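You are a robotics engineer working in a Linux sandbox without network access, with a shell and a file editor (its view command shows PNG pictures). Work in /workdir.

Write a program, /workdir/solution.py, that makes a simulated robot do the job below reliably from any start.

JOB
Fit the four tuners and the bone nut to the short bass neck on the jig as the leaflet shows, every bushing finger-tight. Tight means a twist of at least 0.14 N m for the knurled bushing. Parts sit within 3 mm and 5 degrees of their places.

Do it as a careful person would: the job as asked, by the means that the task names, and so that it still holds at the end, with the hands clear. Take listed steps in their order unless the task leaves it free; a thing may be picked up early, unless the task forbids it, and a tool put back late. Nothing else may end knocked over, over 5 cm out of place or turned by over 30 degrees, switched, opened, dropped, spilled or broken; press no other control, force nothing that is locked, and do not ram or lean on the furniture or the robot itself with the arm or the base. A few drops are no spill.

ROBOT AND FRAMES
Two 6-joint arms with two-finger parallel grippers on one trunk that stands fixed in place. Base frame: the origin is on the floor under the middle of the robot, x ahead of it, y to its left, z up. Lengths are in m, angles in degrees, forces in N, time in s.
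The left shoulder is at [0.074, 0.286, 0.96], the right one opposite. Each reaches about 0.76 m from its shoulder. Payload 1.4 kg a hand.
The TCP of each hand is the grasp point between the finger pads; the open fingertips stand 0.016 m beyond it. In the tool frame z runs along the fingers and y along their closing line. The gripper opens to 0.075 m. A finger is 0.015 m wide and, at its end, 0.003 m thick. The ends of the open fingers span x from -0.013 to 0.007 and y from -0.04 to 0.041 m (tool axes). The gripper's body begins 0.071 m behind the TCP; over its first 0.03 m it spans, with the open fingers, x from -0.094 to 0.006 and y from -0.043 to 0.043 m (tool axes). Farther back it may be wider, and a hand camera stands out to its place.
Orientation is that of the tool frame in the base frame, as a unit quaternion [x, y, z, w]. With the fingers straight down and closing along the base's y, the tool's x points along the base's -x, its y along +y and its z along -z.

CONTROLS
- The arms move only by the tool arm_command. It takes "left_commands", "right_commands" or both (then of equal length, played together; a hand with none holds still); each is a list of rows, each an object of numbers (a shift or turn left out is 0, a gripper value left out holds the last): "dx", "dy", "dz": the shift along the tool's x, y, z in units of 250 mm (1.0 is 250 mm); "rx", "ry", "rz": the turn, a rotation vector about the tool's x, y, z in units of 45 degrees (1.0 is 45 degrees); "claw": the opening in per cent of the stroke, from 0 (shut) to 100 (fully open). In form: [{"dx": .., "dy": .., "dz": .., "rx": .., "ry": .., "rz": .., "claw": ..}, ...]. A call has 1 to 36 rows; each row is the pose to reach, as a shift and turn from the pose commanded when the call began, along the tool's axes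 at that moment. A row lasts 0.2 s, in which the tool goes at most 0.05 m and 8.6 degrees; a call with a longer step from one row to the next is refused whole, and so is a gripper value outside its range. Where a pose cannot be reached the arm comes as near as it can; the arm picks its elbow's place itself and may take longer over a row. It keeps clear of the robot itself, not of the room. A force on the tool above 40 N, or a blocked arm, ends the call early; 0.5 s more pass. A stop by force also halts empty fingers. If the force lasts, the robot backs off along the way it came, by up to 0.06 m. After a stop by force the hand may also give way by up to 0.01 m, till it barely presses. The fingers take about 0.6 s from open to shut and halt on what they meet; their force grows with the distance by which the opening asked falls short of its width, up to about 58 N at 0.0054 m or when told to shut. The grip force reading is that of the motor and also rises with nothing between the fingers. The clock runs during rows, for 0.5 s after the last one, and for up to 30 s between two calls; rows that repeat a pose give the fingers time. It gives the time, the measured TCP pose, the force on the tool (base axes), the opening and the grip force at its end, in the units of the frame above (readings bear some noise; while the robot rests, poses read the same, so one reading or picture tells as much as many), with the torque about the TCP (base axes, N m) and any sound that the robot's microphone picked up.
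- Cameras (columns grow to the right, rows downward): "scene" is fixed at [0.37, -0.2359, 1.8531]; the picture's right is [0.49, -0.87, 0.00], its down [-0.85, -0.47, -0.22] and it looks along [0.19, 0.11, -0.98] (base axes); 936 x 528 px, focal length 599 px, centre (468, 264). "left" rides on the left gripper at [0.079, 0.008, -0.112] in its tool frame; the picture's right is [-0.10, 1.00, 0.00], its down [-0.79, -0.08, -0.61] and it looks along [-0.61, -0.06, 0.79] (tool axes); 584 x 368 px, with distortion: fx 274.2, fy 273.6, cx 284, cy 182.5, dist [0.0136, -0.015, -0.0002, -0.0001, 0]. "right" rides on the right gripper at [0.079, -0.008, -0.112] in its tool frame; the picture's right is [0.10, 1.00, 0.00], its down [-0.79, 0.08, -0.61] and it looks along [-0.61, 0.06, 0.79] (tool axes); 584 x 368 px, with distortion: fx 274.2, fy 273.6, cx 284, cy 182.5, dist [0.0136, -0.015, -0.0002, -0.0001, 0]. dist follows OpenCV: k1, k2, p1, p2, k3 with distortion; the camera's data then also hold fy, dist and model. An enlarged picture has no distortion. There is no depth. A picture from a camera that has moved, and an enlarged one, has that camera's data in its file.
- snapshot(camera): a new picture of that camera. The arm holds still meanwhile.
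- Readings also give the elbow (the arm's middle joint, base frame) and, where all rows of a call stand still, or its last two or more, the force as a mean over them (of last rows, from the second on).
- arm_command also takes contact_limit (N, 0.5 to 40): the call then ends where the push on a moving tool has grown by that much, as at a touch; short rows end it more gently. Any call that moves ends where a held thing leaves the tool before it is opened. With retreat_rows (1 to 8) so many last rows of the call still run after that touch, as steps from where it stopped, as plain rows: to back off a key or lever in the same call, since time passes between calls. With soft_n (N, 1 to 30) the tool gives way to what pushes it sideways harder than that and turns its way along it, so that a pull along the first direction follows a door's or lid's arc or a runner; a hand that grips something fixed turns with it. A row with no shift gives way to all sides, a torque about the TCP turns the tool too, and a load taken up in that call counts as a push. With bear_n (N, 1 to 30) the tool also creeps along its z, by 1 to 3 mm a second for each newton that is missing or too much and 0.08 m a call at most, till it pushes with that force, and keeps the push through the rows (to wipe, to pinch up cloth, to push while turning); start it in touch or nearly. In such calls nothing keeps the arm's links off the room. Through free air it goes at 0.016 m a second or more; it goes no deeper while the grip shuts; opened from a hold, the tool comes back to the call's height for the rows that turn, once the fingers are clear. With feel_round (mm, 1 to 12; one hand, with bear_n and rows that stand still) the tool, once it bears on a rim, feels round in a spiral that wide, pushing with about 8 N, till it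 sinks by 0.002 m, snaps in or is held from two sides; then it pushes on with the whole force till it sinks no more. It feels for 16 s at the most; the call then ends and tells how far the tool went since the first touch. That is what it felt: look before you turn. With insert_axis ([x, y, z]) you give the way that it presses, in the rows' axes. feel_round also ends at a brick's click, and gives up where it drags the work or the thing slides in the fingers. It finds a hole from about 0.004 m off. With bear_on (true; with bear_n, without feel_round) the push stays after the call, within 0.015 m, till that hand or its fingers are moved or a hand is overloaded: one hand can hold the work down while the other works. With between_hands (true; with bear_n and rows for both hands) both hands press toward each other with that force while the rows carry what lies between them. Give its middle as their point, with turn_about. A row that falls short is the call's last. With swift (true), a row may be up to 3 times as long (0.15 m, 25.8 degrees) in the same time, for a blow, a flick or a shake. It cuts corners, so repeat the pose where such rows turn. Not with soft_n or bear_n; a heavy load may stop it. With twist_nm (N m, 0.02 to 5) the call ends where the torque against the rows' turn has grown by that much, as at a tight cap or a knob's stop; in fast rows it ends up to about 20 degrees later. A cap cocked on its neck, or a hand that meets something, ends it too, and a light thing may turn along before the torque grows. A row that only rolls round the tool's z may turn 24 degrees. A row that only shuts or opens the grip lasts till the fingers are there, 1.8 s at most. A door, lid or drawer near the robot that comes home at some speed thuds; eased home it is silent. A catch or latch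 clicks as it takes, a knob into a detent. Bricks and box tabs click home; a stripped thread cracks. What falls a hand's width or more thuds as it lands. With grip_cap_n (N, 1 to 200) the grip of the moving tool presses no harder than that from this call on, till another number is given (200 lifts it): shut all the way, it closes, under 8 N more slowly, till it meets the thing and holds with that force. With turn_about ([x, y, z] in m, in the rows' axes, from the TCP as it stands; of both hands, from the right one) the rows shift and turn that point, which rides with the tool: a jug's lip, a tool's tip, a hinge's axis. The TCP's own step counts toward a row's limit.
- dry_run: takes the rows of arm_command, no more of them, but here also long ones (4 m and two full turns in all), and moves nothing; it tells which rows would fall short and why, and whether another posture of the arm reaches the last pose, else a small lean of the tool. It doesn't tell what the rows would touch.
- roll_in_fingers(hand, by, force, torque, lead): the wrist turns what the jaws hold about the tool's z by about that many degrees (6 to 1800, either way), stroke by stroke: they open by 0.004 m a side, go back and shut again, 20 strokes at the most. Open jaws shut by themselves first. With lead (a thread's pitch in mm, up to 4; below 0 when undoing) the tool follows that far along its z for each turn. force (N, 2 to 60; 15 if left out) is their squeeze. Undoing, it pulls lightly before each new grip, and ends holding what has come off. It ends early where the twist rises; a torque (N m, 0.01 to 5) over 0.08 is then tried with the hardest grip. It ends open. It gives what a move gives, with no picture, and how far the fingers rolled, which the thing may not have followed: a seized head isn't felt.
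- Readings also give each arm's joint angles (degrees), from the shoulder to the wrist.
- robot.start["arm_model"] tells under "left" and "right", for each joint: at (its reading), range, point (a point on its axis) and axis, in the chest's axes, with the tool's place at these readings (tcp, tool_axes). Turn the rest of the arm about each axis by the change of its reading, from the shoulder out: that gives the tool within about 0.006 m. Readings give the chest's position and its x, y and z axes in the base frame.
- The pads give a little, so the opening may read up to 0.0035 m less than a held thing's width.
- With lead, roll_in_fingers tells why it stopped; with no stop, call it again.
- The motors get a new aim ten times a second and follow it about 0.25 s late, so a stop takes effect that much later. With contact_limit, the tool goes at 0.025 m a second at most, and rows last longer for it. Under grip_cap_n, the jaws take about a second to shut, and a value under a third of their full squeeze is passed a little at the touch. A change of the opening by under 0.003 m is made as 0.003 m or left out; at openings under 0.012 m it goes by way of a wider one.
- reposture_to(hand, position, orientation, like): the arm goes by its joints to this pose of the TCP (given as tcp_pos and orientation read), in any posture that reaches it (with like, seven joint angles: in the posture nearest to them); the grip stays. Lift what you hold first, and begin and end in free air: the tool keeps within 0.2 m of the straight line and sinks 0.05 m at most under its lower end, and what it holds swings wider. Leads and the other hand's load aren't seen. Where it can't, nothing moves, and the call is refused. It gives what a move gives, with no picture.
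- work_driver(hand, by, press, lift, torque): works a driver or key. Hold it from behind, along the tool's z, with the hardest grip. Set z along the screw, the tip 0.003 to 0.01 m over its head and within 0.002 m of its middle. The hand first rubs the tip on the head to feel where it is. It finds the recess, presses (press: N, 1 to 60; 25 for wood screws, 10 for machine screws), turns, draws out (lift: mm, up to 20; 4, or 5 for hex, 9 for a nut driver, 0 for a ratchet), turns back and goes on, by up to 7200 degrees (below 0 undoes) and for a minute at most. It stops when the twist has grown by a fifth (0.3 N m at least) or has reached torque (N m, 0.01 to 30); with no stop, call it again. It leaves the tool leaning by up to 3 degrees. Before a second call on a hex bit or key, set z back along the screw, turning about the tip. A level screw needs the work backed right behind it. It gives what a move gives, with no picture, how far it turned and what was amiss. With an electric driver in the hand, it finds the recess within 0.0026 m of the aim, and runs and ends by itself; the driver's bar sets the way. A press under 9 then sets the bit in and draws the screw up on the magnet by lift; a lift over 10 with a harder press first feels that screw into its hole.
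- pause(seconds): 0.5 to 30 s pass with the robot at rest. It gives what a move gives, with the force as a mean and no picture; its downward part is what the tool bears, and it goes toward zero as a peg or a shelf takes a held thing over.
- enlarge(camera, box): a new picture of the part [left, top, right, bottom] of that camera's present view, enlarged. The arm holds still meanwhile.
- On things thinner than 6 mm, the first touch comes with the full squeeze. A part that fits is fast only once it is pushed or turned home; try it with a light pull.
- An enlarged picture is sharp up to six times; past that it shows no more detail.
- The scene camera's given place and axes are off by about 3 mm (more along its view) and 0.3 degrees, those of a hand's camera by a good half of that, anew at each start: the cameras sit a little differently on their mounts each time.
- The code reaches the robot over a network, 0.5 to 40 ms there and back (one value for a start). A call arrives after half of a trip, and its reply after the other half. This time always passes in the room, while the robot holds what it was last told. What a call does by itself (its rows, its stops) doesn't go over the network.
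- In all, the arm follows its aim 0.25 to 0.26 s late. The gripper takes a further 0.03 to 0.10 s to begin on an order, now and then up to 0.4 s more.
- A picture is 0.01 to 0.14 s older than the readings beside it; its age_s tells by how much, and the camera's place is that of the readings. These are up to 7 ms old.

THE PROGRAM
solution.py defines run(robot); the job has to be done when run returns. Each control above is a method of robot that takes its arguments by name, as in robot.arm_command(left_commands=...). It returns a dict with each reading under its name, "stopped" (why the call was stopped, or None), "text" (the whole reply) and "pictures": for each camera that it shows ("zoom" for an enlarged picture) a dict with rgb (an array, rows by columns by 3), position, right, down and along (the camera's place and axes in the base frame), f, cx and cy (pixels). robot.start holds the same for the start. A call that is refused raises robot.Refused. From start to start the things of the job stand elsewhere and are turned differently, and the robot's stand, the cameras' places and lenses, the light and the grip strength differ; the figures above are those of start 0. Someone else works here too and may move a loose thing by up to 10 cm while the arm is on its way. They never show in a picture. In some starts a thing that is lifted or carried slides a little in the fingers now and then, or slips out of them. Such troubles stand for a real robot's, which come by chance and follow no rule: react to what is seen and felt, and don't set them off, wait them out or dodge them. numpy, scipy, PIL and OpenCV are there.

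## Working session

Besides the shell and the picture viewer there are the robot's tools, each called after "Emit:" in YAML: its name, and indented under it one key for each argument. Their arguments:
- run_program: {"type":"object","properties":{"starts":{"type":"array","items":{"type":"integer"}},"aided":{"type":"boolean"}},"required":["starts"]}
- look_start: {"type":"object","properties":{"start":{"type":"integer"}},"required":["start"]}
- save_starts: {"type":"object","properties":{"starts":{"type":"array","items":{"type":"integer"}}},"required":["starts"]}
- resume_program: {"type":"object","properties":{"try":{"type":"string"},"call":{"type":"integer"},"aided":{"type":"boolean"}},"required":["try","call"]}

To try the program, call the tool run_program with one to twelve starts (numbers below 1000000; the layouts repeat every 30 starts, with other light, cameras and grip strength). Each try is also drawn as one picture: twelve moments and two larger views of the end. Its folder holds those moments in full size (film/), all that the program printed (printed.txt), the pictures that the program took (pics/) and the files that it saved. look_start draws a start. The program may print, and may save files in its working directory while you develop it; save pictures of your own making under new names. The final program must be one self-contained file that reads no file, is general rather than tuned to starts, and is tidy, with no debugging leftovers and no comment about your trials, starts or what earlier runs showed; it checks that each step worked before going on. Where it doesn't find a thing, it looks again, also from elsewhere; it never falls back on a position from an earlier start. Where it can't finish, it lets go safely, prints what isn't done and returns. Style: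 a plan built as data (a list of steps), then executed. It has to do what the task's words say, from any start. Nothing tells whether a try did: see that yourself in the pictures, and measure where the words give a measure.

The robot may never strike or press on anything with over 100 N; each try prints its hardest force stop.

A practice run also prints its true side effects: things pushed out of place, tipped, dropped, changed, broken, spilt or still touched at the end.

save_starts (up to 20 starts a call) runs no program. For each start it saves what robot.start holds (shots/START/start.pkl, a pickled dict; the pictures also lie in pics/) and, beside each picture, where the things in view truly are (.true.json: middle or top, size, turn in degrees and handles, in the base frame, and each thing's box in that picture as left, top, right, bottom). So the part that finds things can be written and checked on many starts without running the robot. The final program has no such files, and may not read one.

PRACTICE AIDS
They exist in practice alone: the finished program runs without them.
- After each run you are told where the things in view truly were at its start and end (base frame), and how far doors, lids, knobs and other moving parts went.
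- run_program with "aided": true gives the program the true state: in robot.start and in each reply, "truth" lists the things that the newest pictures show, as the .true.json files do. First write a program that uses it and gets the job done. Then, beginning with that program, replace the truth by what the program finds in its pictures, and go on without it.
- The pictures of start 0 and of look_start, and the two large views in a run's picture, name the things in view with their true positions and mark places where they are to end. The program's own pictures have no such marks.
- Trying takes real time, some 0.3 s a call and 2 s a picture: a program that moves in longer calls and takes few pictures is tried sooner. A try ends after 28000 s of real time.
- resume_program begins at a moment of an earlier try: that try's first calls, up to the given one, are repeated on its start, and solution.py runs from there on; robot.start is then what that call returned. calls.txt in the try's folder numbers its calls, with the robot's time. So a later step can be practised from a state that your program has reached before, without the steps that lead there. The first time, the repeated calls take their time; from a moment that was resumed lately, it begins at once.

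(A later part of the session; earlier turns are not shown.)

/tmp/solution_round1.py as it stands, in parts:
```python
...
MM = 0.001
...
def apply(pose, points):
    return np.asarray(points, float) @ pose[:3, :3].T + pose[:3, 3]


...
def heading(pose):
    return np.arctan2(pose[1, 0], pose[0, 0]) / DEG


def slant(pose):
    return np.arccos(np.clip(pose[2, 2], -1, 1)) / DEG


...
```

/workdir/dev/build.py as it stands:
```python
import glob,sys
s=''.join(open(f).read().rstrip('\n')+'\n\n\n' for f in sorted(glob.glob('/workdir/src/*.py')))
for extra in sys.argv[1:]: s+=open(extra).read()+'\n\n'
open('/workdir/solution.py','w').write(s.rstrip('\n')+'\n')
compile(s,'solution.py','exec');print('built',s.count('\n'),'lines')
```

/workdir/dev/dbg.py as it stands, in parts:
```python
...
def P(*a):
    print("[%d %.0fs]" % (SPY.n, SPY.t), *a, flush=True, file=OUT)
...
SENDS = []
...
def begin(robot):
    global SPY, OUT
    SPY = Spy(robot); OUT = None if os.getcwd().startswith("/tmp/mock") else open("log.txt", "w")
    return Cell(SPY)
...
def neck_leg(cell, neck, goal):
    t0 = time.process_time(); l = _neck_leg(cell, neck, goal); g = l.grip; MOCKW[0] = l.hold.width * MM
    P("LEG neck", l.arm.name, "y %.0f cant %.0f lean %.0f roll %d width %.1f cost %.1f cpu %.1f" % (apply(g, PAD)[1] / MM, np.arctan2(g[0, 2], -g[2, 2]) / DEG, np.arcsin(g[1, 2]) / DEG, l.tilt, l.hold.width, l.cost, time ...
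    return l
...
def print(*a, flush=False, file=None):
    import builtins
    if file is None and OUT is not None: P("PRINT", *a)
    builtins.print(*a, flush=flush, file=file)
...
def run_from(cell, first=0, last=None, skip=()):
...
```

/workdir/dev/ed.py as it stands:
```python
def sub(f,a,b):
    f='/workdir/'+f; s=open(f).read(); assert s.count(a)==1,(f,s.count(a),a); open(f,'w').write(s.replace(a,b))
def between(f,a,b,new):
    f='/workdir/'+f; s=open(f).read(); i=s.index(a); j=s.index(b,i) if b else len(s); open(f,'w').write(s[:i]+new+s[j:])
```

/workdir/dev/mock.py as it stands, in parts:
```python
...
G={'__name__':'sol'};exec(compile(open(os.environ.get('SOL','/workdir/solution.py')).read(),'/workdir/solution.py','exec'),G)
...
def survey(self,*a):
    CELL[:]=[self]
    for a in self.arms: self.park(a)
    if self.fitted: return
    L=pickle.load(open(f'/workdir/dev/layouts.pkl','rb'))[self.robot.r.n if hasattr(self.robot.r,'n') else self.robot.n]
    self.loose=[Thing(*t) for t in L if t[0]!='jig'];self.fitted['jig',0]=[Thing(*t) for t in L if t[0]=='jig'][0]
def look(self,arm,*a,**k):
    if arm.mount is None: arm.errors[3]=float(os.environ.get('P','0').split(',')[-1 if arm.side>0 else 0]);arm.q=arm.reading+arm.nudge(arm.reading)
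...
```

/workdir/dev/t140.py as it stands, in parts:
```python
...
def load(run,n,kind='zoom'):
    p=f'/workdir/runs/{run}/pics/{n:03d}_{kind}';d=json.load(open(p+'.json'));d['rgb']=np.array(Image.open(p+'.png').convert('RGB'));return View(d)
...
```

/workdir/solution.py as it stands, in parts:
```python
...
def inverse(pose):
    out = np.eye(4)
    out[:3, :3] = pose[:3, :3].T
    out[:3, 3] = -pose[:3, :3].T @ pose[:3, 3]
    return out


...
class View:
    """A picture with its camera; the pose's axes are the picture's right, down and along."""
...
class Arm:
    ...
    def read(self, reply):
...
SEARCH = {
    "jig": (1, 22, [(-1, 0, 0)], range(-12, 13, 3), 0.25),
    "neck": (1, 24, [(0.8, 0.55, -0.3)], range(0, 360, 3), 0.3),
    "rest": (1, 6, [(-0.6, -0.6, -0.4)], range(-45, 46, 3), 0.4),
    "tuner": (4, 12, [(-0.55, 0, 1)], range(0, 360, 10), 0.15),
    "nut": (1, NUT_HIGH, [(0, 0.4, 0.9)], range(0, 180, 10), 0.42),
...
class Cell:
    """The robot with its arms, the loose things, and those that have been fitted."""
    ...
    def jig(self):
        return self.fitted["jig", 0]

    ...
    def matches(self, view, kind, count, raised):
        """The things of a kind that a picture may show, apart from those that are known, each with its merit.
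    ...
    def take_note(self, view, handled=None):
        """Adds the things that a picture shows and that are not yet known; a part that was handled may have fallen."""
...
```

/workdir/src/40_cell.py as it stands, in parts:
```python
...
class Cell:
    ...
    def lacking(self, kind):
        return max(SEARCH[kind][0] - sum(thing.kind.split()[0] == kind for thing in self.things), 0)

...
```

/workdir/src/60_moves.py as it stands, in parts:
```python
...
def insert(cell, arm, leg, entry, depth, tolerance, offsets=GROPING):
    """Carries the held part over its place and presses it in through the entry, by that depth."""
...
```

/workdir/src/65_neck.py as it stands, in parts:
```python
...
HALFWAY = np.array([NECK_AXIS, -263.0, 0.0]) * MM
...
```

```bash
cd /workdir; python - <<'EOF'
import sys;sys.path.insert(0,'/workdir/dev')
from ed import *
sub('dev/dbg.py','''"y %.0f cant''','''"goal", (apply(l.goal, HALFWAY) / MM).round(), round(heading(l.goal)), "y %.0f cant''')
sub('dev/mock.py','''    if self.fitted: return
''','''    if self.fitted:
        if self.lacking('neck'): self.loose.append(LAST[-1])
        return
''')
sub('dev/mock.py','''CELL=[]
''','''CELL=[];LAST=[]
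_let=G['let_go']
def let_go(*a): LAST.append(_let(*a));return LAST[-1]
G['let_go']=let_go
''')
EOF
cat > dev/e21.py <<'EOF'
_swing = swing_neck
def swing_neck(arm, goal):
    n0 = len(SENDS); _swing(arm, goal)
    for s in SENDS[n0:]:
        P("SWING", "q0", s["q0"], "q1", s["q1"], "room", round(min(map(room, s["aims"])), 1), "n", len(s["aims"]), "F", s["force"], "w %.1f" % (s["width"] / MM))
    P("  neck at", (apply(arm.held.pose, HALFWAY) / MM).round(), "heading %.1f slant %.1f" % (heading(arm.held.pose), slant(arm.held.pose)))
def run(robot):
    run_from(begin(robot), skip=(tighten, fit_washer, fit_bushing))
EOF
python dev/build.py dev/dbg.py dev/e21.py; (OMP_NUM_THREADS=1 python dev/mock.py 22 > /tmp/m22.txt 2>&1 & OMP_NUM_THREADS=1 P=5,-5 python dev/mock.py 24 > /tmp/m24.txt 2>&1; wait); sed -n '/STEP the neck over/,$p' /tmp/m22.txt | cut -c1-220; echo; grep "LEG\|STEP\|LEFT\|mock\|:" /tmp/m24.txt | cut -c1-200
```

```text
built 2384 lines
[63 121s] STEP the neck over the posts
[63 121s] LEG neck left goal [532. 152. 740.] 0 y -300 cant -0 lean -5 roll 0 width 43.3 cost 0.2 cpu 0.4
[65 126s]  settle [-0.2  0.5 -1.2  0.2  0.1 -0. ]
[67 128s]  settle [ 0.1  0.4 -3.1  0.2 -0.  -0. ] -> [ 0.1 -0.  -0.   0.1  0.2 -0. ] 1 steps 
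[68 130s]  fingers 0.0 -> 43.3  0 N
[69 133s]   head [-122.  -404.1   -1.4    0.1   -0.5  179.9] w 43.3 F [0.6, -0.3, 0.2] lag [-0.  -0.6 -0.4  0.2 -1.1 -0. ]
[70 135s]   head [-121.7 -404.3   56.7   -0.1   -0.4  179.9] w 43.3 F [0.6, -0.3, 0.2] lag [-0.  -0.6 -0.4  0.2 -1.1 -0. ]
[73 154s] SWING q0 [ 11.   58.7  44.5  77.4  95.1 100.9] q1 [ 18.3  30.9  79.7  67.9  85.1 -71.7] room 11.9 n 23 F [0.6, -0.3, 0.2] w 43.3
[73 154s] SWING q0 [ 18.3  30.9  79.7  67.9  85.1 -71.7] q1 [ 24.8  66.1  39.6  72.1  85.1 -65.3] room 14.3 n 13 F [0.6, -0.3, 0.2] w 43.3
[73 154s]   neck at [532. 152. 781.] heading -0.1 slant 0.2
[75 157s]  settle [ 6.5 -3.3 -4.1 -0.8 -1.5 -0. ] -> [-0.5 -0.  -0.  -0.   0.1 -0.3] 1 steps 
[76 159s]  press [ -5.7   2.7 -17.1   0.8   1.8   0. ] of 15.0 F [0.6, -0.3, 0.2] part [541.7 415.9  -1.4]
[78 161s]  fingers 59.3 -> 59.3  0 N
[81 171s] LEG neck left goal [647. 152. 764.] 0 y -300 cant 20 lean -25 roll 2 width 43.7 cost 1.2 cpu 1.4
[83 178s]  settle [ 0.8  1.4  0.2 -0.  -0.   0.2]
[85 181s]  settle [ 1.6  1.3 -2.7 -0.1  0.   0.1] -> [ 0.2  0.1  0.1 -0.5  0.3 -0.1] 1 steps 
[86 183s]  fingers 0.0 -> 43.7  0 N
[87 185s]   head [-116.2    1.6    0.2    0.     0.     0.3] w 43.7 F [0.6, -0.3, 0.2] lag [ 0.1 -0.6 -0.6 -1.9 -0.  -0.3]
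[88 188s]   head [-116.1    1.3   58.    -0.    -0.     0.3] w 43.7 F [0.6, -0.3, 0.2] lag [ 0.1 -0.7 -0.6 -1.9 -0.  -0.3]
[89 191s]   head [-0.1  1.2 62.5  1.3 -2.2  0.2] w 43.7 F [0.6, -0.3, 0.2] lag [ 0.  -0.8 -0.7 -2.  -0.5 -0.5]
[90 192s]  settle [  6.   -3.  -14.5  -1.2  -2.6  -0.2] -> [ 0.3  0.  -0.3 -0.1 -0.4  0. ] 1 steps 
[90 192s]   head [ 2.9 -1.  48.3  0.7 -3.   0. ] w 43.7 F [0.6, -0.3, 0.2] lag [ 0.  -0.8 -0.5 -3.6 -0.7 -0.5]
[90 192s]  settle [ 0.3  0.  -0.3 -0.1 -0.4  0. ]
[91 194s]  press [ -4.8   1.6 -23.1   0.7   2.1   0. ] of 23.3 F [0.6, -0.3, 0.2] part [656.5 416.1  52.7]
[91 194s]   head [-2.6  0.8 27.1  1.3 -0.8 -0. ] w 43.7 F [0.6, -0.3, 0.2] lag [ 0.  -0.3 -0.7 -1.9 -0.1 -0.4]
[91 194s]   head [-2.6  0.8 27.1  1.3 -0.8 -0. ] w 43.7 F [0.6, -0.3, 0.2] lag [ 0.  -0.3 -0.7 -1.9 -0.1 -0.4]
[92 196s]   head [-2.7  0.9  0.8  1.6  0.  -0. ] w 43.7 F [0.6, -0.3, 0.2] lag [ 0.  -0.8 -0.6 -1.8 -0.1 -0.4]
[94 198s]  fingers 58.2 -> 58.2  0 N
[95 200s]  accept neck [0. 0. 0. 0. 0. 0.] True
[95 200s] ABOVE neck True q 1.00 n 1
[95 200s] STEP the neck in line
[109 230s] STEP the nut in its slot
[109 230s] LEG nut right 493,-190 y-2 l0 -> 396,-40 y-0 l0 w 4.8 tilt 0 stage cost 3.6 cpu 3.3
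[110 232s]  settle [-0.  -1.3 -0.8  0.1  0.2 -0.1]
[112 235s]  settle [ 0.2 -1.2 -3.9  0.1  0.2 -0.1] -> [ 0.  -0.1  0.   0.5  0.1 -0.1] 1 steps 
[113 237s]  fingers 0.0 -> 4.8  0 N
[116 242s]  settle [ 6.8  7.2 -5.   1.5 -1.8  0.1] -> [ 0.   0.2 -0.3 -0.3 -0.3  0.1] 1 steps 
[117 244s]  press [ -6.6  -4.7 -17.4  -1.4   2.   -0. ] of 15.3 F [0.3, -0.1, -0.9] part [392.8 -41.   -2. ]
[119 246s]  fingers 20.8 -> 20.8  0 N
[121 249s] LEG nut left 390,-41 y-0 l28 -> 644,235 y-0 l28 w 4.8 tilt 0.0 last cost 0.6 cpu 0.2
[123 262s]  settle [-1.4 -1.2 -0.6  0.   0.  -0.2]
[125 264s]  settle [-1.3 -1.2 -3.8  0.1  0.1 -0.2] -> [-0.1 -0.1  0.   0.3 -0.4 -0. ] 1 steps 
[126 266s]  fingers 0.0 -> 4.8  0 N
[129 272s]  settle [  6.3   1.7 -18.9  -0.1  -1.3   0.1] -> [ 0.5 -0.1  0.1 -0.6  0.  -0.2] 1 steps 
[129 272s]  settle [ 0.5 -0.1  0.1 -0.6  0.  -0.2]
[130 274s]  press [ -3.7   0.5 -14.8   0.2   1.5   0. ] of 10.9 F [0.6, -0.3, 0.2] part [644.1 235.6  44. ]
[132 276s]  settle [ 5.1 -0.2 -0.9 -0.7 -0.9 -0.2] -> [ 0.1  0.   2.  -0.8  0.1  0.1] 1 steps 
[132 276s]  settle [ 0.1  0.   2.  -0.8  0.1  0.1]
[133 278s]  press [ -3.3   0.4 -13.    0.2   1.3   0. ] of 9.0 F [0.6, -0.3, 0.2] part [644.5 235.9  44. ]
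[135 281s]  settle [ 4.6 -1.3 -0.9 -0.9 -0.8  0.1] -> [-0.  -0.1  2.1 -0.4  0.2 -0.6] 1 steps 
[135 281s]  settle [-0.  -0.1  2.1 -0.4  0.2 -0.6]
[136 283s]  press [ -3.3   0.4 -12.8   0.2   1.3   0. ] of 8.9 F [0.6, -0.3, 0.2] part [644.6 235.2  44. ]
[138 285s]  settle [ 3.7 -0.2 -0.9 -0.5 -0.8 -0.5] -> [-0.  -0.  -2.1 -0.6 -0.  -0.3] 1 steps 
[138 285s]  settle [-0.  -0.  -2.1 -0.6 -0.  -0.3]
[139 287s]  press [ -3.9   0.5 -15.8   0.2   1.6   0. ] of 13.1 F [0.6, -0.3, 0.2] part [644.1 235.5  45.2]
[141 290s]  settle [ 5.8 -0.5 -0.9 -0.7 -0.9 -0.3] -> [ 0.  -0.   1.7 -0.6  0.3 -0.1] 1 steps 
[141 290s]  settle [ 0.  -0.   1.7 -0.6  0.3 -0.1]
[142 292s]  press [ -3.3   0.4 -13.2   0.2   1.3   0. ] of 9.3 F [0.6, -0.3, 0.2] part [645.4 235.5  44. ]
[144 294s]  settle [ 3.8  0.4 -0.9 -0.7 -0.7 -0.1] -> [ 0.1  0.1 -2.1 -1.   0.1  0.6] 1 steps 
[144 294s]  settle [ 0.1  0.1 -2.1 -1.   0.1  0.6]
[145 296s]  press [ -3.9   0.5 -15.8   0.2   1.6   0. ] of 13.1 F [0.6, -0.3, 0.2] part [644.8 236.4  45.2]
[147 299s]  settle [ 4.4 -2.4 -0.9 -1.1 -0.8  0.6] -> [ 0.1  0.   0.1 -0.4 -0.2 -0. ] 1 steps 
[147 299s]  settle [ 0.1  0.   0.1 -0.4 -0.2 -0. ]
[148 301s]  press [ -3.7   0.5 -14.8   0.2   1.5   0. ] of 10.9 F [0.6, -0.3, 0.2] part [644.5 234.5  44. ]
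[150 303s]  settle [ 3.4  0.4 -0.8 -0.5 -1.2 -0. ] -> [-0.   0.  -1.9 -0.6 -0.5 -0.1] 1 steps 
[150 303s]  settle [-0.   0.  -1.9 -0.6 -0.5 -0.1]
[151 305s]  press [ -3.9   0.5 -15.6   0.2   1.6   0. ] of 12.9 F [0.6, -0.3, 0.2] part [643.5 235.5  45.2]
[153 308s]  settle [ 7.  -0.5 -0.9 -0.7 -1.4 -0.1] -> [ 0.1  0.1  1.4 -0.7  0.1  0.2] 1 steps 
[153 308s]  settle [ 0.1  0.1  1.4 -0.7  0.1  0.2]
[154 310s]  press [ -3.4   0.4 -13.5   0.2   1.4   0. ] of 9.6 F [0.6, -0.3, 0.2] part [646.  235.5  44. ]
[156 312s]  fingers 18.0 -> 18.0  0 N
[157 313s]  accept nut [0. 0. 0. 0. 0. 0.] True
[157 313s] ABOVE nut True q 1.00 n 1
[157 313s] STEP the neck still in line
[159 316s]  fingers 30.0 -> 30.0  0 N
[162 324s] LEFT []
mock 22 sim 325 s, cpu 36 s

[0 0s] STEP tuner 1 in its pocket
[4 9s] LEG tuner left 487,192 y-121 l0 -> 492,201 y48 l0 w 11.8 tilt 0 stage cost 3.9 cpu 6.7
[7 20s] LEG tuner left 487,192 y-121 l0 -> 492,201 y48 l0 w 11.8 tilt 0 stage cost 3.9 cpu 7.1
[19 43s] LEG tuner left 484,200 y-0 l44 -> 710,264 y-0 l44 w 11.8 tilt 0.0 last cost 0.9 cpu 3.0
[30 63s] STEP tuner 2 in its pocket
[30 63s] LEG tuner left 480,86 y57 l44 -> 710,220 y-12 l44 w 11.8 tilt 0.0 last cost 0.9 cpu 3.3
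[41 83s] STEP tuner 3 in its pocket
[41 83s] LEG tuner left 424,313 y-29 l48 -> 709,174 y-0 l48 w 11.8 tilt 0.0 last cost 1.0 cpu 2.9
[52 105s] STEP tuner 4 in its pocket
[52 105s] LEG tuner left 461,380 y-11 l48 -> 709,130 y-12 l48 w 11.8 tilt 0.0 last cost 1.0 cpu 2.3
[63 128s] STEP the neck over the posts
[63 128s] LEG neck right goal [702.   1. 764.] 0 y -315 cant 24 lean 35 roll 10 width 44.1 cost 5.7 cpu 2.3
[67 146s] LEG neck left goal [702.   1. 764.] 0 y -270 cant 26 lean -35 roll 14 width 42.0 cost 9.1 cpu 1.9
[81 181s] STEP the neck in line
[92 205s] STEP the nut in its slot
[92 205s] LEG nut left 411,-48 y-90 l52 -> 696,84 y-0 l52 w 4.8 tilt 0.0 last cost 1.0 cpu 0.2
[116 252s] STEP the neck still in line
[121 264s] LEFT []
mock 24 sim 264 s, cpu 35 s
```

```bash
cd /workdir; cp solution.py /tmp/sol_dev.py; cat > dev/t146.py <<'EOF'
import pickle,sys,glob,numpy as np,time
G={'__name__':'sol'};exec(compile(open('/tmp/sol_dev.py').read(),'s','exec'),G);globals().update({k:v for k,v in G.items() if not k.startswith('__')})
class R: pass
r=R();r.start=pickle.load(open('/workdir/shots/0/start.pkl','rb'))
def unpack(p):
    v=View.__new__(View);v.rgb=cv2.imdecode(p['jpg'],1);v.size=np.array(v.rgb.shape[1::-1]);v.focal,v.centre,v.bend,v.pose,v.blurred=p['focal'],p['centre'],p['bend'],p['pose'],{};return v
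seen=set()
for f in sorted(glob.glob('/workdir/runs/04[3-9]*/log.pkl'))[::-1]:
    s=int(f.split('start')[1].split('/')[0])
    if s in seen: continue
    seen.add(s)
    try: L=pickle.load(open(f,'rb'))
    except Exception: continue
    e=[e for e in L if e['tag']=='panorama']
    if not e or e[0]['state']['fitted']: continue
    old=[x for x in L if x['state']['fitted'] and x['state']['loose']]
    if not old: continue
    old=old[0]['state']['loose']
    cell=Cell(r);v=unpack(e[0]['view']);cell.take_note(v)
    d=[max(min([np.linalg.norm(p[:3,3]-t.place) for t in cell.loose if t.kind==k]+[9]) for kk,p in old if kk==k)*1000 if any(kk==k for kk,p in old) else -1 for k in ('neck','tuner','nut','bushing','washer')]
    extra={k:[(round(m,2),(apply(inverse(cell.jig.pose),t.place)[:2]/MM).round().tolist()) for m,t in cell.matches(v,k,2,False)] for k in ('nut','bushing','washer','tuner')}
    print(f.split('/')[-2],np.round(d),{k:cell.lacking(k) for k in SEARCH if cell.lacking(k)},{k:x for k,x in extra.items() if x},flush=True)
EOF
OMP_NUM_THREADS=1 nohup nice python dev/t146.py > /tmp/t146.txt 2>&1 &
```

```text
(no output)
```

Emit:
run_program:
  starts: [52,82,112,142,54,84]

```text
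start 52: the program ran to its end; ended at 443 s after 257 calls; force stops 0; side effects: none; picture: runs/052_start52/film.png
truly, at the start (base frame, m): short bass neck middle [0.556, 0.138, 0.754], turned 90.0 degrees; bone nut middle [0.492, -0.191, 0.745], turned -92.0 degrees; bass tuner middle [0.432, 0.414, 0.766], turned 97.0 degrees; washer middle [0.449, 0.117, 0.756], turned -89.0 degrees; bass tuner middle [0.471, 0.527, 0.766], turned -92.0 degrees; washer middle [0.45, 0.069, 0.756], turned -89.0 degrees; bass tuner middle [0.426, 0.339, 0.766], turned -152.0 degrees; washer middle [0.45, 0.021, 0.756], turned -89.0 degrees; bass tuner middle [0.425, 0.226, 0.766], turned -160.0 degrees; washer middle [0.451, -0.027, 0.756], turned -89.0 degrees; knurled bushing middle [0.464, -0.252, 0.744], turned -52.0 degrees; knurled bushing middle [0.573, -0.223, 0.744], turned 27.0 degrees; knurled bushing middle [0.371, 0.119, 0.744], turned -4.0 degrees; knurled bushing middle [0.397, -0.202, 0.744], turned 69.0 degrees; valve middle [0.518, -0.445, 0.793], turned -90.0 degrees; valve holder middle [0.518, -0.445, 0.751], turned -90.0 degrees
truly, at the end (base frame, m): short bass neck middle [0.643, 0.152, 0.779], turned -90.0 degrees; bone nut middle [0.649, 0.235, 0.794], turned -91.0 degrees; bass tuner middle [0.68, 0.415, 0.784], turned -89.0 degrees; washer middle [0.449, 0.117, 0.756], turned -89.0 degrees; bass tuner middle [0.68, 0.28, 0.784], turned -90.0 degrees; washer middle [0.45, 0.069, 0.756], turned -89.0 degrees; bass tuner middle [0.68, 0.37, 0.784], turned -91.0 degrees; washer middle [0.45, 0.021, 0.756], turned -89.0 degrees; bass tuner middle [0.68, 0.324, 0.784], turned -92.0 degrees; washer middle [0.451, -0.027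, 0.756], turned -89.0 degrees; knurled bushing middle [0.464, -0.252, 0.744], turned -52.0 degrees; knurled bushing middle [0.573, -0.223, 0.744], turned 27.0 degrees; knurled bushing middle [0.371, 0.119, 0.744], turned -4.0 degrees; knurled bushing middle [0.397, -0.202, 0.744], turned 69.0 degrees

start 82: the program ran to its end; ended at 449 s after 271 calls; force stops 0; side effects: none; picture: runs/052_start82/film.png
truly, at the start (base frame, m): short bass neck middle [0.556, 0.138, 0.754], turned 90.0 degrees; bone nut middle [0.492, -0.191, 0.745], turned -92.0 degrees; bass tuner middle [0.432, 0.414, 0.766], turned 97.0 degrees; washer middle [0.449, 0.117, 0.756], turned -89.0 degrees; bass tuner middle [0.471, 0.527, 0.766], turned -92.0 degrees; washer middle [0.45, 0.069, 0.756], turned -89.0 degrees; bass tuner middle [0.426, 0.339, 0.766], turned -152.0 degrees; washer middle [0.45, 0.021, 0.756], turned -89.0 degrees; bass tuner middle [0.425, 0.226, 0.766], turned -160.0 degrees; washer middle [0.451, -0.027, 0.756], turned -89.0 degrees; knurled bushing middle [0.464, -0.252, 0.744], turned -52.0 degrees; knurled bushing middle [0.573, -0.223, 0.744], turned 27.0 degrees; knurled bushing middle [0.371, 0.119, 0.744], turned -4.0 degrees; knurled bushing middle [0.397, -0.202, 0.744], turned 69.0 degrees; valve middle [0.518, -0.445, 0.793], turned -90.0 degrees; valve holder middle [0.518, -0.445, 0.751], turned -90.0 degrees
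truly, at the end (base frame, m): short bass neck middle [0.642, 0.152, 0.779], turned -90.0 degrees; bone nut middle [0.647, 0.236, 0.794], turned -90.0 degrees; bass tuner middle [0.68, 0.415, 0.784], turned -89.0 degrees; washer middle [0.449, 0.117, 0.756], turned -89.0 degrees; bass tuner middle [0.68, 0.281, 0.784], turned -89.0 degrees; washer middle [0.45, 0.069, 0.756], turned -89.0 degrees; bass tuner middle [0.68, 0.37, 0.784], turned -91.0 degrees; washer middle [0.45, 0.021, 0.756], turned -89.0 degrees; bass tuner middle [0.68, 0.325, 0.784], turned -90.0 degrees; washer middle [0.451, -0.027, 0.756], turned -89.0 degrees; knurled bushing middle [0.464, -0.252, 0.744], turned -52.0 degrees; knurled bushing middle [0.573, -0.223, 0.744], turned 27.0 degrees; knurled bushing middle [0.371, 0.119, 0.744], turned -4.0 degrees; knurled bushing middle [0.397, -0.202, 0.744], turned 69.0 degrees

start 112: the program ran to its end; ended at 490 s after 285 calls; force stops 0; side effects: none; picture: runs/052_start112/film.png
truly, at the start (base frame, m): short bass neck middle [0.556, 0.138, 0.754], turned 90.0 degrees; bone nut middle [0.492, -0.191, 0.745], turned -92.0 degrees; bass tuner middle [0.432, 0.414, 0.766], turned 97.0 degrees; washer middle [0.449, 0.117, 0.756], turned -89.0 degrees; bass tuner middle [0.471, 0.527, 0.766], turned -92.0 degrees; washer middle [0.45, 0.069, 0.756], turned -89.0 degrees; bass tuner middle [0.426, 0.339, 0.766], turned -152.0 degrees; washer middle [0.45, 0.021, 0.756], turned -89.0 degrees; bass tuner middle [0.425, 0.226, 0.766], turned -160.0 degrees; washer middle [0.451, -0.027, 0.756], turned -89.0 degrees; knurled bushing middle [0.464, -0.252, 0.744], turned -52.0 degrees; knurled bushing middle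 [0.573, -0.223, 0.744], turned 27.0 degrees; knurled bushing middle [0.371, 0.119, 0.744], turned -4.0 degrees; knurled bushing middle [0.397, -0.202, 0.744], turned 69.0 degrees; valve middle [0.518, -0.445, 0.793], turned -90.0 degrees; valve holder middle [0.518, -0.445, 0.751], turned -90.0 degrees
truly, at the end (base frame, m): short bass neck middle [0.644, 0.152, 0.779], turned -90.0 degrees; bone nut middle [0.648, 0.235, 0.794], turned -90.0 degrees; bass tuner middle [0.68, 0.416, 0.784], turned -89.0 degrees; washer middle [0.449, 0.117, 0.756], turned -89.0 degrees; bass tuner middle [0.68, 0.281, 0.784], turned -89.0 degrees; washer middle [0.45, 0.069, 0.756], turned -89.0 degrees; bass tuner middle [0.68, 0.37, 0.784], turned -90.0 degrees; washer middle [0.45, 0.021, 0.756], turned -89.0 degrees; bass tuner middle [0.68, 0.325, 0.784], turned -91.0 degrees; washer middle [0.451, -0.027, 0.756], turned -89.0 degrees; knurled bushing middle [0.464, -0.252, 0.744], turned -52.0 degrees; knurled bushing middle [0.573, -0.223, 0.744], turned 27.0 degrees; knurled bushing middle [0.371, 0.119, 0.744], turned -4.0 degrees; knurled bushing middle [0.397, -0.202, 0.744], turned 69.0 degrees
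the neck over the posts: the left arm was stopped: stopped in row 6 (left hand): the held thing left the tool; the commanded pose is now the measured one

start 142: the program ran to its end; ended at 503 s after 314 calls; force stops 0; side effects: none; picture: runs/052_start142/film.png
truly, at the start (base frame, m): short bass neck middle [0.556, 0.138, 0.754], turned 90.0 degrees; bone nut middle [0.492, -0.191, 0.745], turned -92.0 degrees; bass tuner middle [0.432, 0.414, 0.766], turned 97.0 degrees; washer middle [0.449, 0.117, 0.756], turned -89.0 degrees; bass tuner middle [0.471, 0.527, 0.766], turned -92.0 degrees; washer middle [0.45, 0.069, 0.756], turned -89.0 degrees; bass tuner middle [0.426, 0.339, 0.766], turned -152.0 degrees; washer middle [0.45, 0.021, 0.756], turned -89.0 degrees; bass tuner middle [0.425, 0.226, 0.766], turned -160.0 degrees; washer middle [0.451, -0.027, 0.756], turned -89.0 degrees; knurled bushing middle [0.464, -0.252, 0.744], turned -52.0 degrees; knurled bushing middle [0.573, -0.223, 0.744], turned 27.0 degrees; knurled bushing middle [0.371, 0.119, 0.744], turned -4.0 degrees; knurled bushing middle [0.397, -0.202, 0.744], turned 69.0 degrees; valve middle [0.518, -0.445, 0.793], turned -90.0 degrees; valve holder middle [0.518, -0.445, 0.751], turned -90.0 degrees
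truly, at the end (base frame, m): short bass neck middle [0.642, 0.151, 0.779], turned -90.0 degrees; bone nut middle [0.647, 0.235, 0.794], turned -90.0 degrees; bass tuner middle [0.68, 0.414, 0.784], turned -91.0 degrees; washer middle [0.449, 0.117, 0.756], turned -89.0 degrees; bass tuner middle [0.68, 0.28, 0.784], turned -90.0 degrees; washer middle [0.45, 0.069, 0.756], turned -89.0 degrees; bass tuner middle [0.68, 0.37, 0.784], turned -91.0 degrees; washer middle [0.45, 0.021, 0.756], turned -89.0 degrees; bass tuner middle [0.68, 0.325, 0.784], turned -90.0 degrees; washer middle [0.451, -0.027, 0.756], turned -89.0 degrees; knurled bushing middle [0.464, -0.252, 0.744], turned -52.0 degrees; knurled bushing middle [0.573, -0.223, 0.744], turned 27.0 degrees; knurled bushing middle [0.371, 0.119, 0.744], turned -4.0 degrees; knurled bushing middle [0.397, -0.202, 0.744], turned 69.0 degrees
the nut in its slot: the nut does not sit in its place

start 54: the program ran to its end; ended at 336 s after 192 calls; force stops 0; side effects: none; picture: runs/052_start54/film.png
truly, at the start (base frame, m): short bass neck middle [0.58, 0.047, 0.755], turned -93.0 degrees; bone nut middle [0.408, -0.055, 0.745], turned 0.0 degrees; bass tuner middle [0.481, 0.379, 0.766], turned -88.0 degrees; washer middle [0.483, -0.01, 0.756], turned -90.0 degrees; bass tuner middle [0.442, 0.3, 0.766], turned -119.0 degrees; washer middle [0.483, -0.058, 0.756], turned -90.0 degrees; bass tuner middle [0.464, 0.19, 0.766], turned 101.0 degrees; washer middle [0.483, -0.106, 0.756], turned -90.0 degrees; bass tuner middle [0.486, 0.11, 0.766], turned -21.0 degrees; washer middle [0.483, -0.154, 0.756], turned -90.0 degrees; knurled bushing middle [0.542, -0.454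, 0.744], turned 11.0 degrees; knurled bushing middle [0.507, -0.29, 0.744], turned -72.0 degrees; knurled bushing middle [0.428, -0.156, 0.744], turned 166.0 degrees; knurled bushing middle [0.48, -0.403, 0.744], turned -75.0 degrees; washer rest middle [0.483, -0.11, 0.747], turned -90.0 degrees
truly, at the end (base frame, m): short bass neck middle [0.693, 0.002, 0.779], turned -90.0 degrees; bone nut middle [0.698, 0.085, 0.794], turned 90.0 degrees; bass tuner middle [0.73, 0.13, 0.784], turned -90.0 degrees; washer middle [0.483, -0.01, 0.756], turned -90.0 degrees; bass tuner middle [0.73, 0.175, 0.784], turned -91.0 degrees; washer middle [0.483, -0.058, 0.756], turned -90.0 degrees; bass tuner middle [0.73, 0.265, 0.784], turned -90.0 degrees; washer middle [0.483, -0.106, 0.756], turned -90.0 degrees; bass tuner middle [0.73, 0.22, 0.784], turned -90.0 degrees; washer middle [0.483, -0.154, 0.756], turned -90.0 degrees; knurled bushing middle [0.542, -0.454, 0.744], turned 11.0 degrees; knurled bushing middle [0.507, -0.29, 0.744], turned -72.0 degrees; knurled bushing middle [0.428, -0.156, 0.744], turned 166.0 degrees; knurled bushing middle [0.48, -0.403, 0.744], turned -75.0 degrees

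start 84: the program ran to its end; ended at 389 s after 233 calls; force stops 0; side effects: none; picture: runs/052_start84/film.png
truly, at the start (base frame, m): short bass neck middle [0.58, 0.047, 0.755], turned -93.0 degrees; bone nut middle [0.408, -0.055, 0.745], turned 0.0 degrees; bass tuner middle [0.481, 0.379, 0.766], turned -88.0 degrees; washer middle [0.483, -0.01, 0.756], turned -90.0 degrees; bass tuner middle [0.442, 0.3, 0.766], turned -119.0 degrees; washer middle [0.483, -0.058, 0.756], turned -90.0 degrees; bass tuner middle [0.464, 0.19, 0.766], turned 101.0 degrees; washer middle [0.483, -0.106, 0.756], turned -90.0 degrees; bass tuner middle [0.486, 0.11, 0.766], turned -21.0 degrees; washer middle [0.483, -0.154, 0.756], turned -90.0 degrees; knurled bushing middle [0.542, -0.454, 0.744], turned 11.0 degrees; knurled bushing middle [0.507, -0.29, 0.744], turned -72.0 degrees; knurled bushing middle [0.428, -0.156, 0.744], turned 166.0 degrees; knurled bushing middle [0.48, -0.403, 0.744], turned -75.0 degrees; washer rest middle [0.483, -0.11, 0.747], turned -90.0 degrees
truly, at the end (base frame, m): short bass neck middle [0.694, 0.002, 0.779], turned -90.0 degrees; bone nut middle [0.697, 0.085, 0.794], turned 90.0 degrees; bass tuner middle [0.73, 0.13, 0.784], turned -90.0 degrees; washer middle [0.483, -0.01, 0.756], turned -90.0 degrees; bass tuner middle [0.73, 0.175, 0.784], turned -90.0 degrees; washer middle [0.483, -0.058, 0.756], turned -90.0 degrees; bass tuner middle [0.73, 0.265, 0.784], turned -90.0 degrees; washer middle [0.483, -0.106, 0.756], turned -90.0 degrees; bass tuner middle [0.73, 0.22, 0.784], turned -91.0 degrees; washer middle [0.483, -0.154, 0.756], turned -90.0 degrees; knurled bushing middle [0.542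, -0.454, 0.744], turned 11.0 degrees; knurled bushing middle [0.507, -0.29, 0.744], turned -72.0 degrees; knurled bushing middle [0.428, -0.156, 0.744], turned 166.0 degrees; knurled bushing middle [0.48, -0.403, 0.744], turned -75.0 degrees
```

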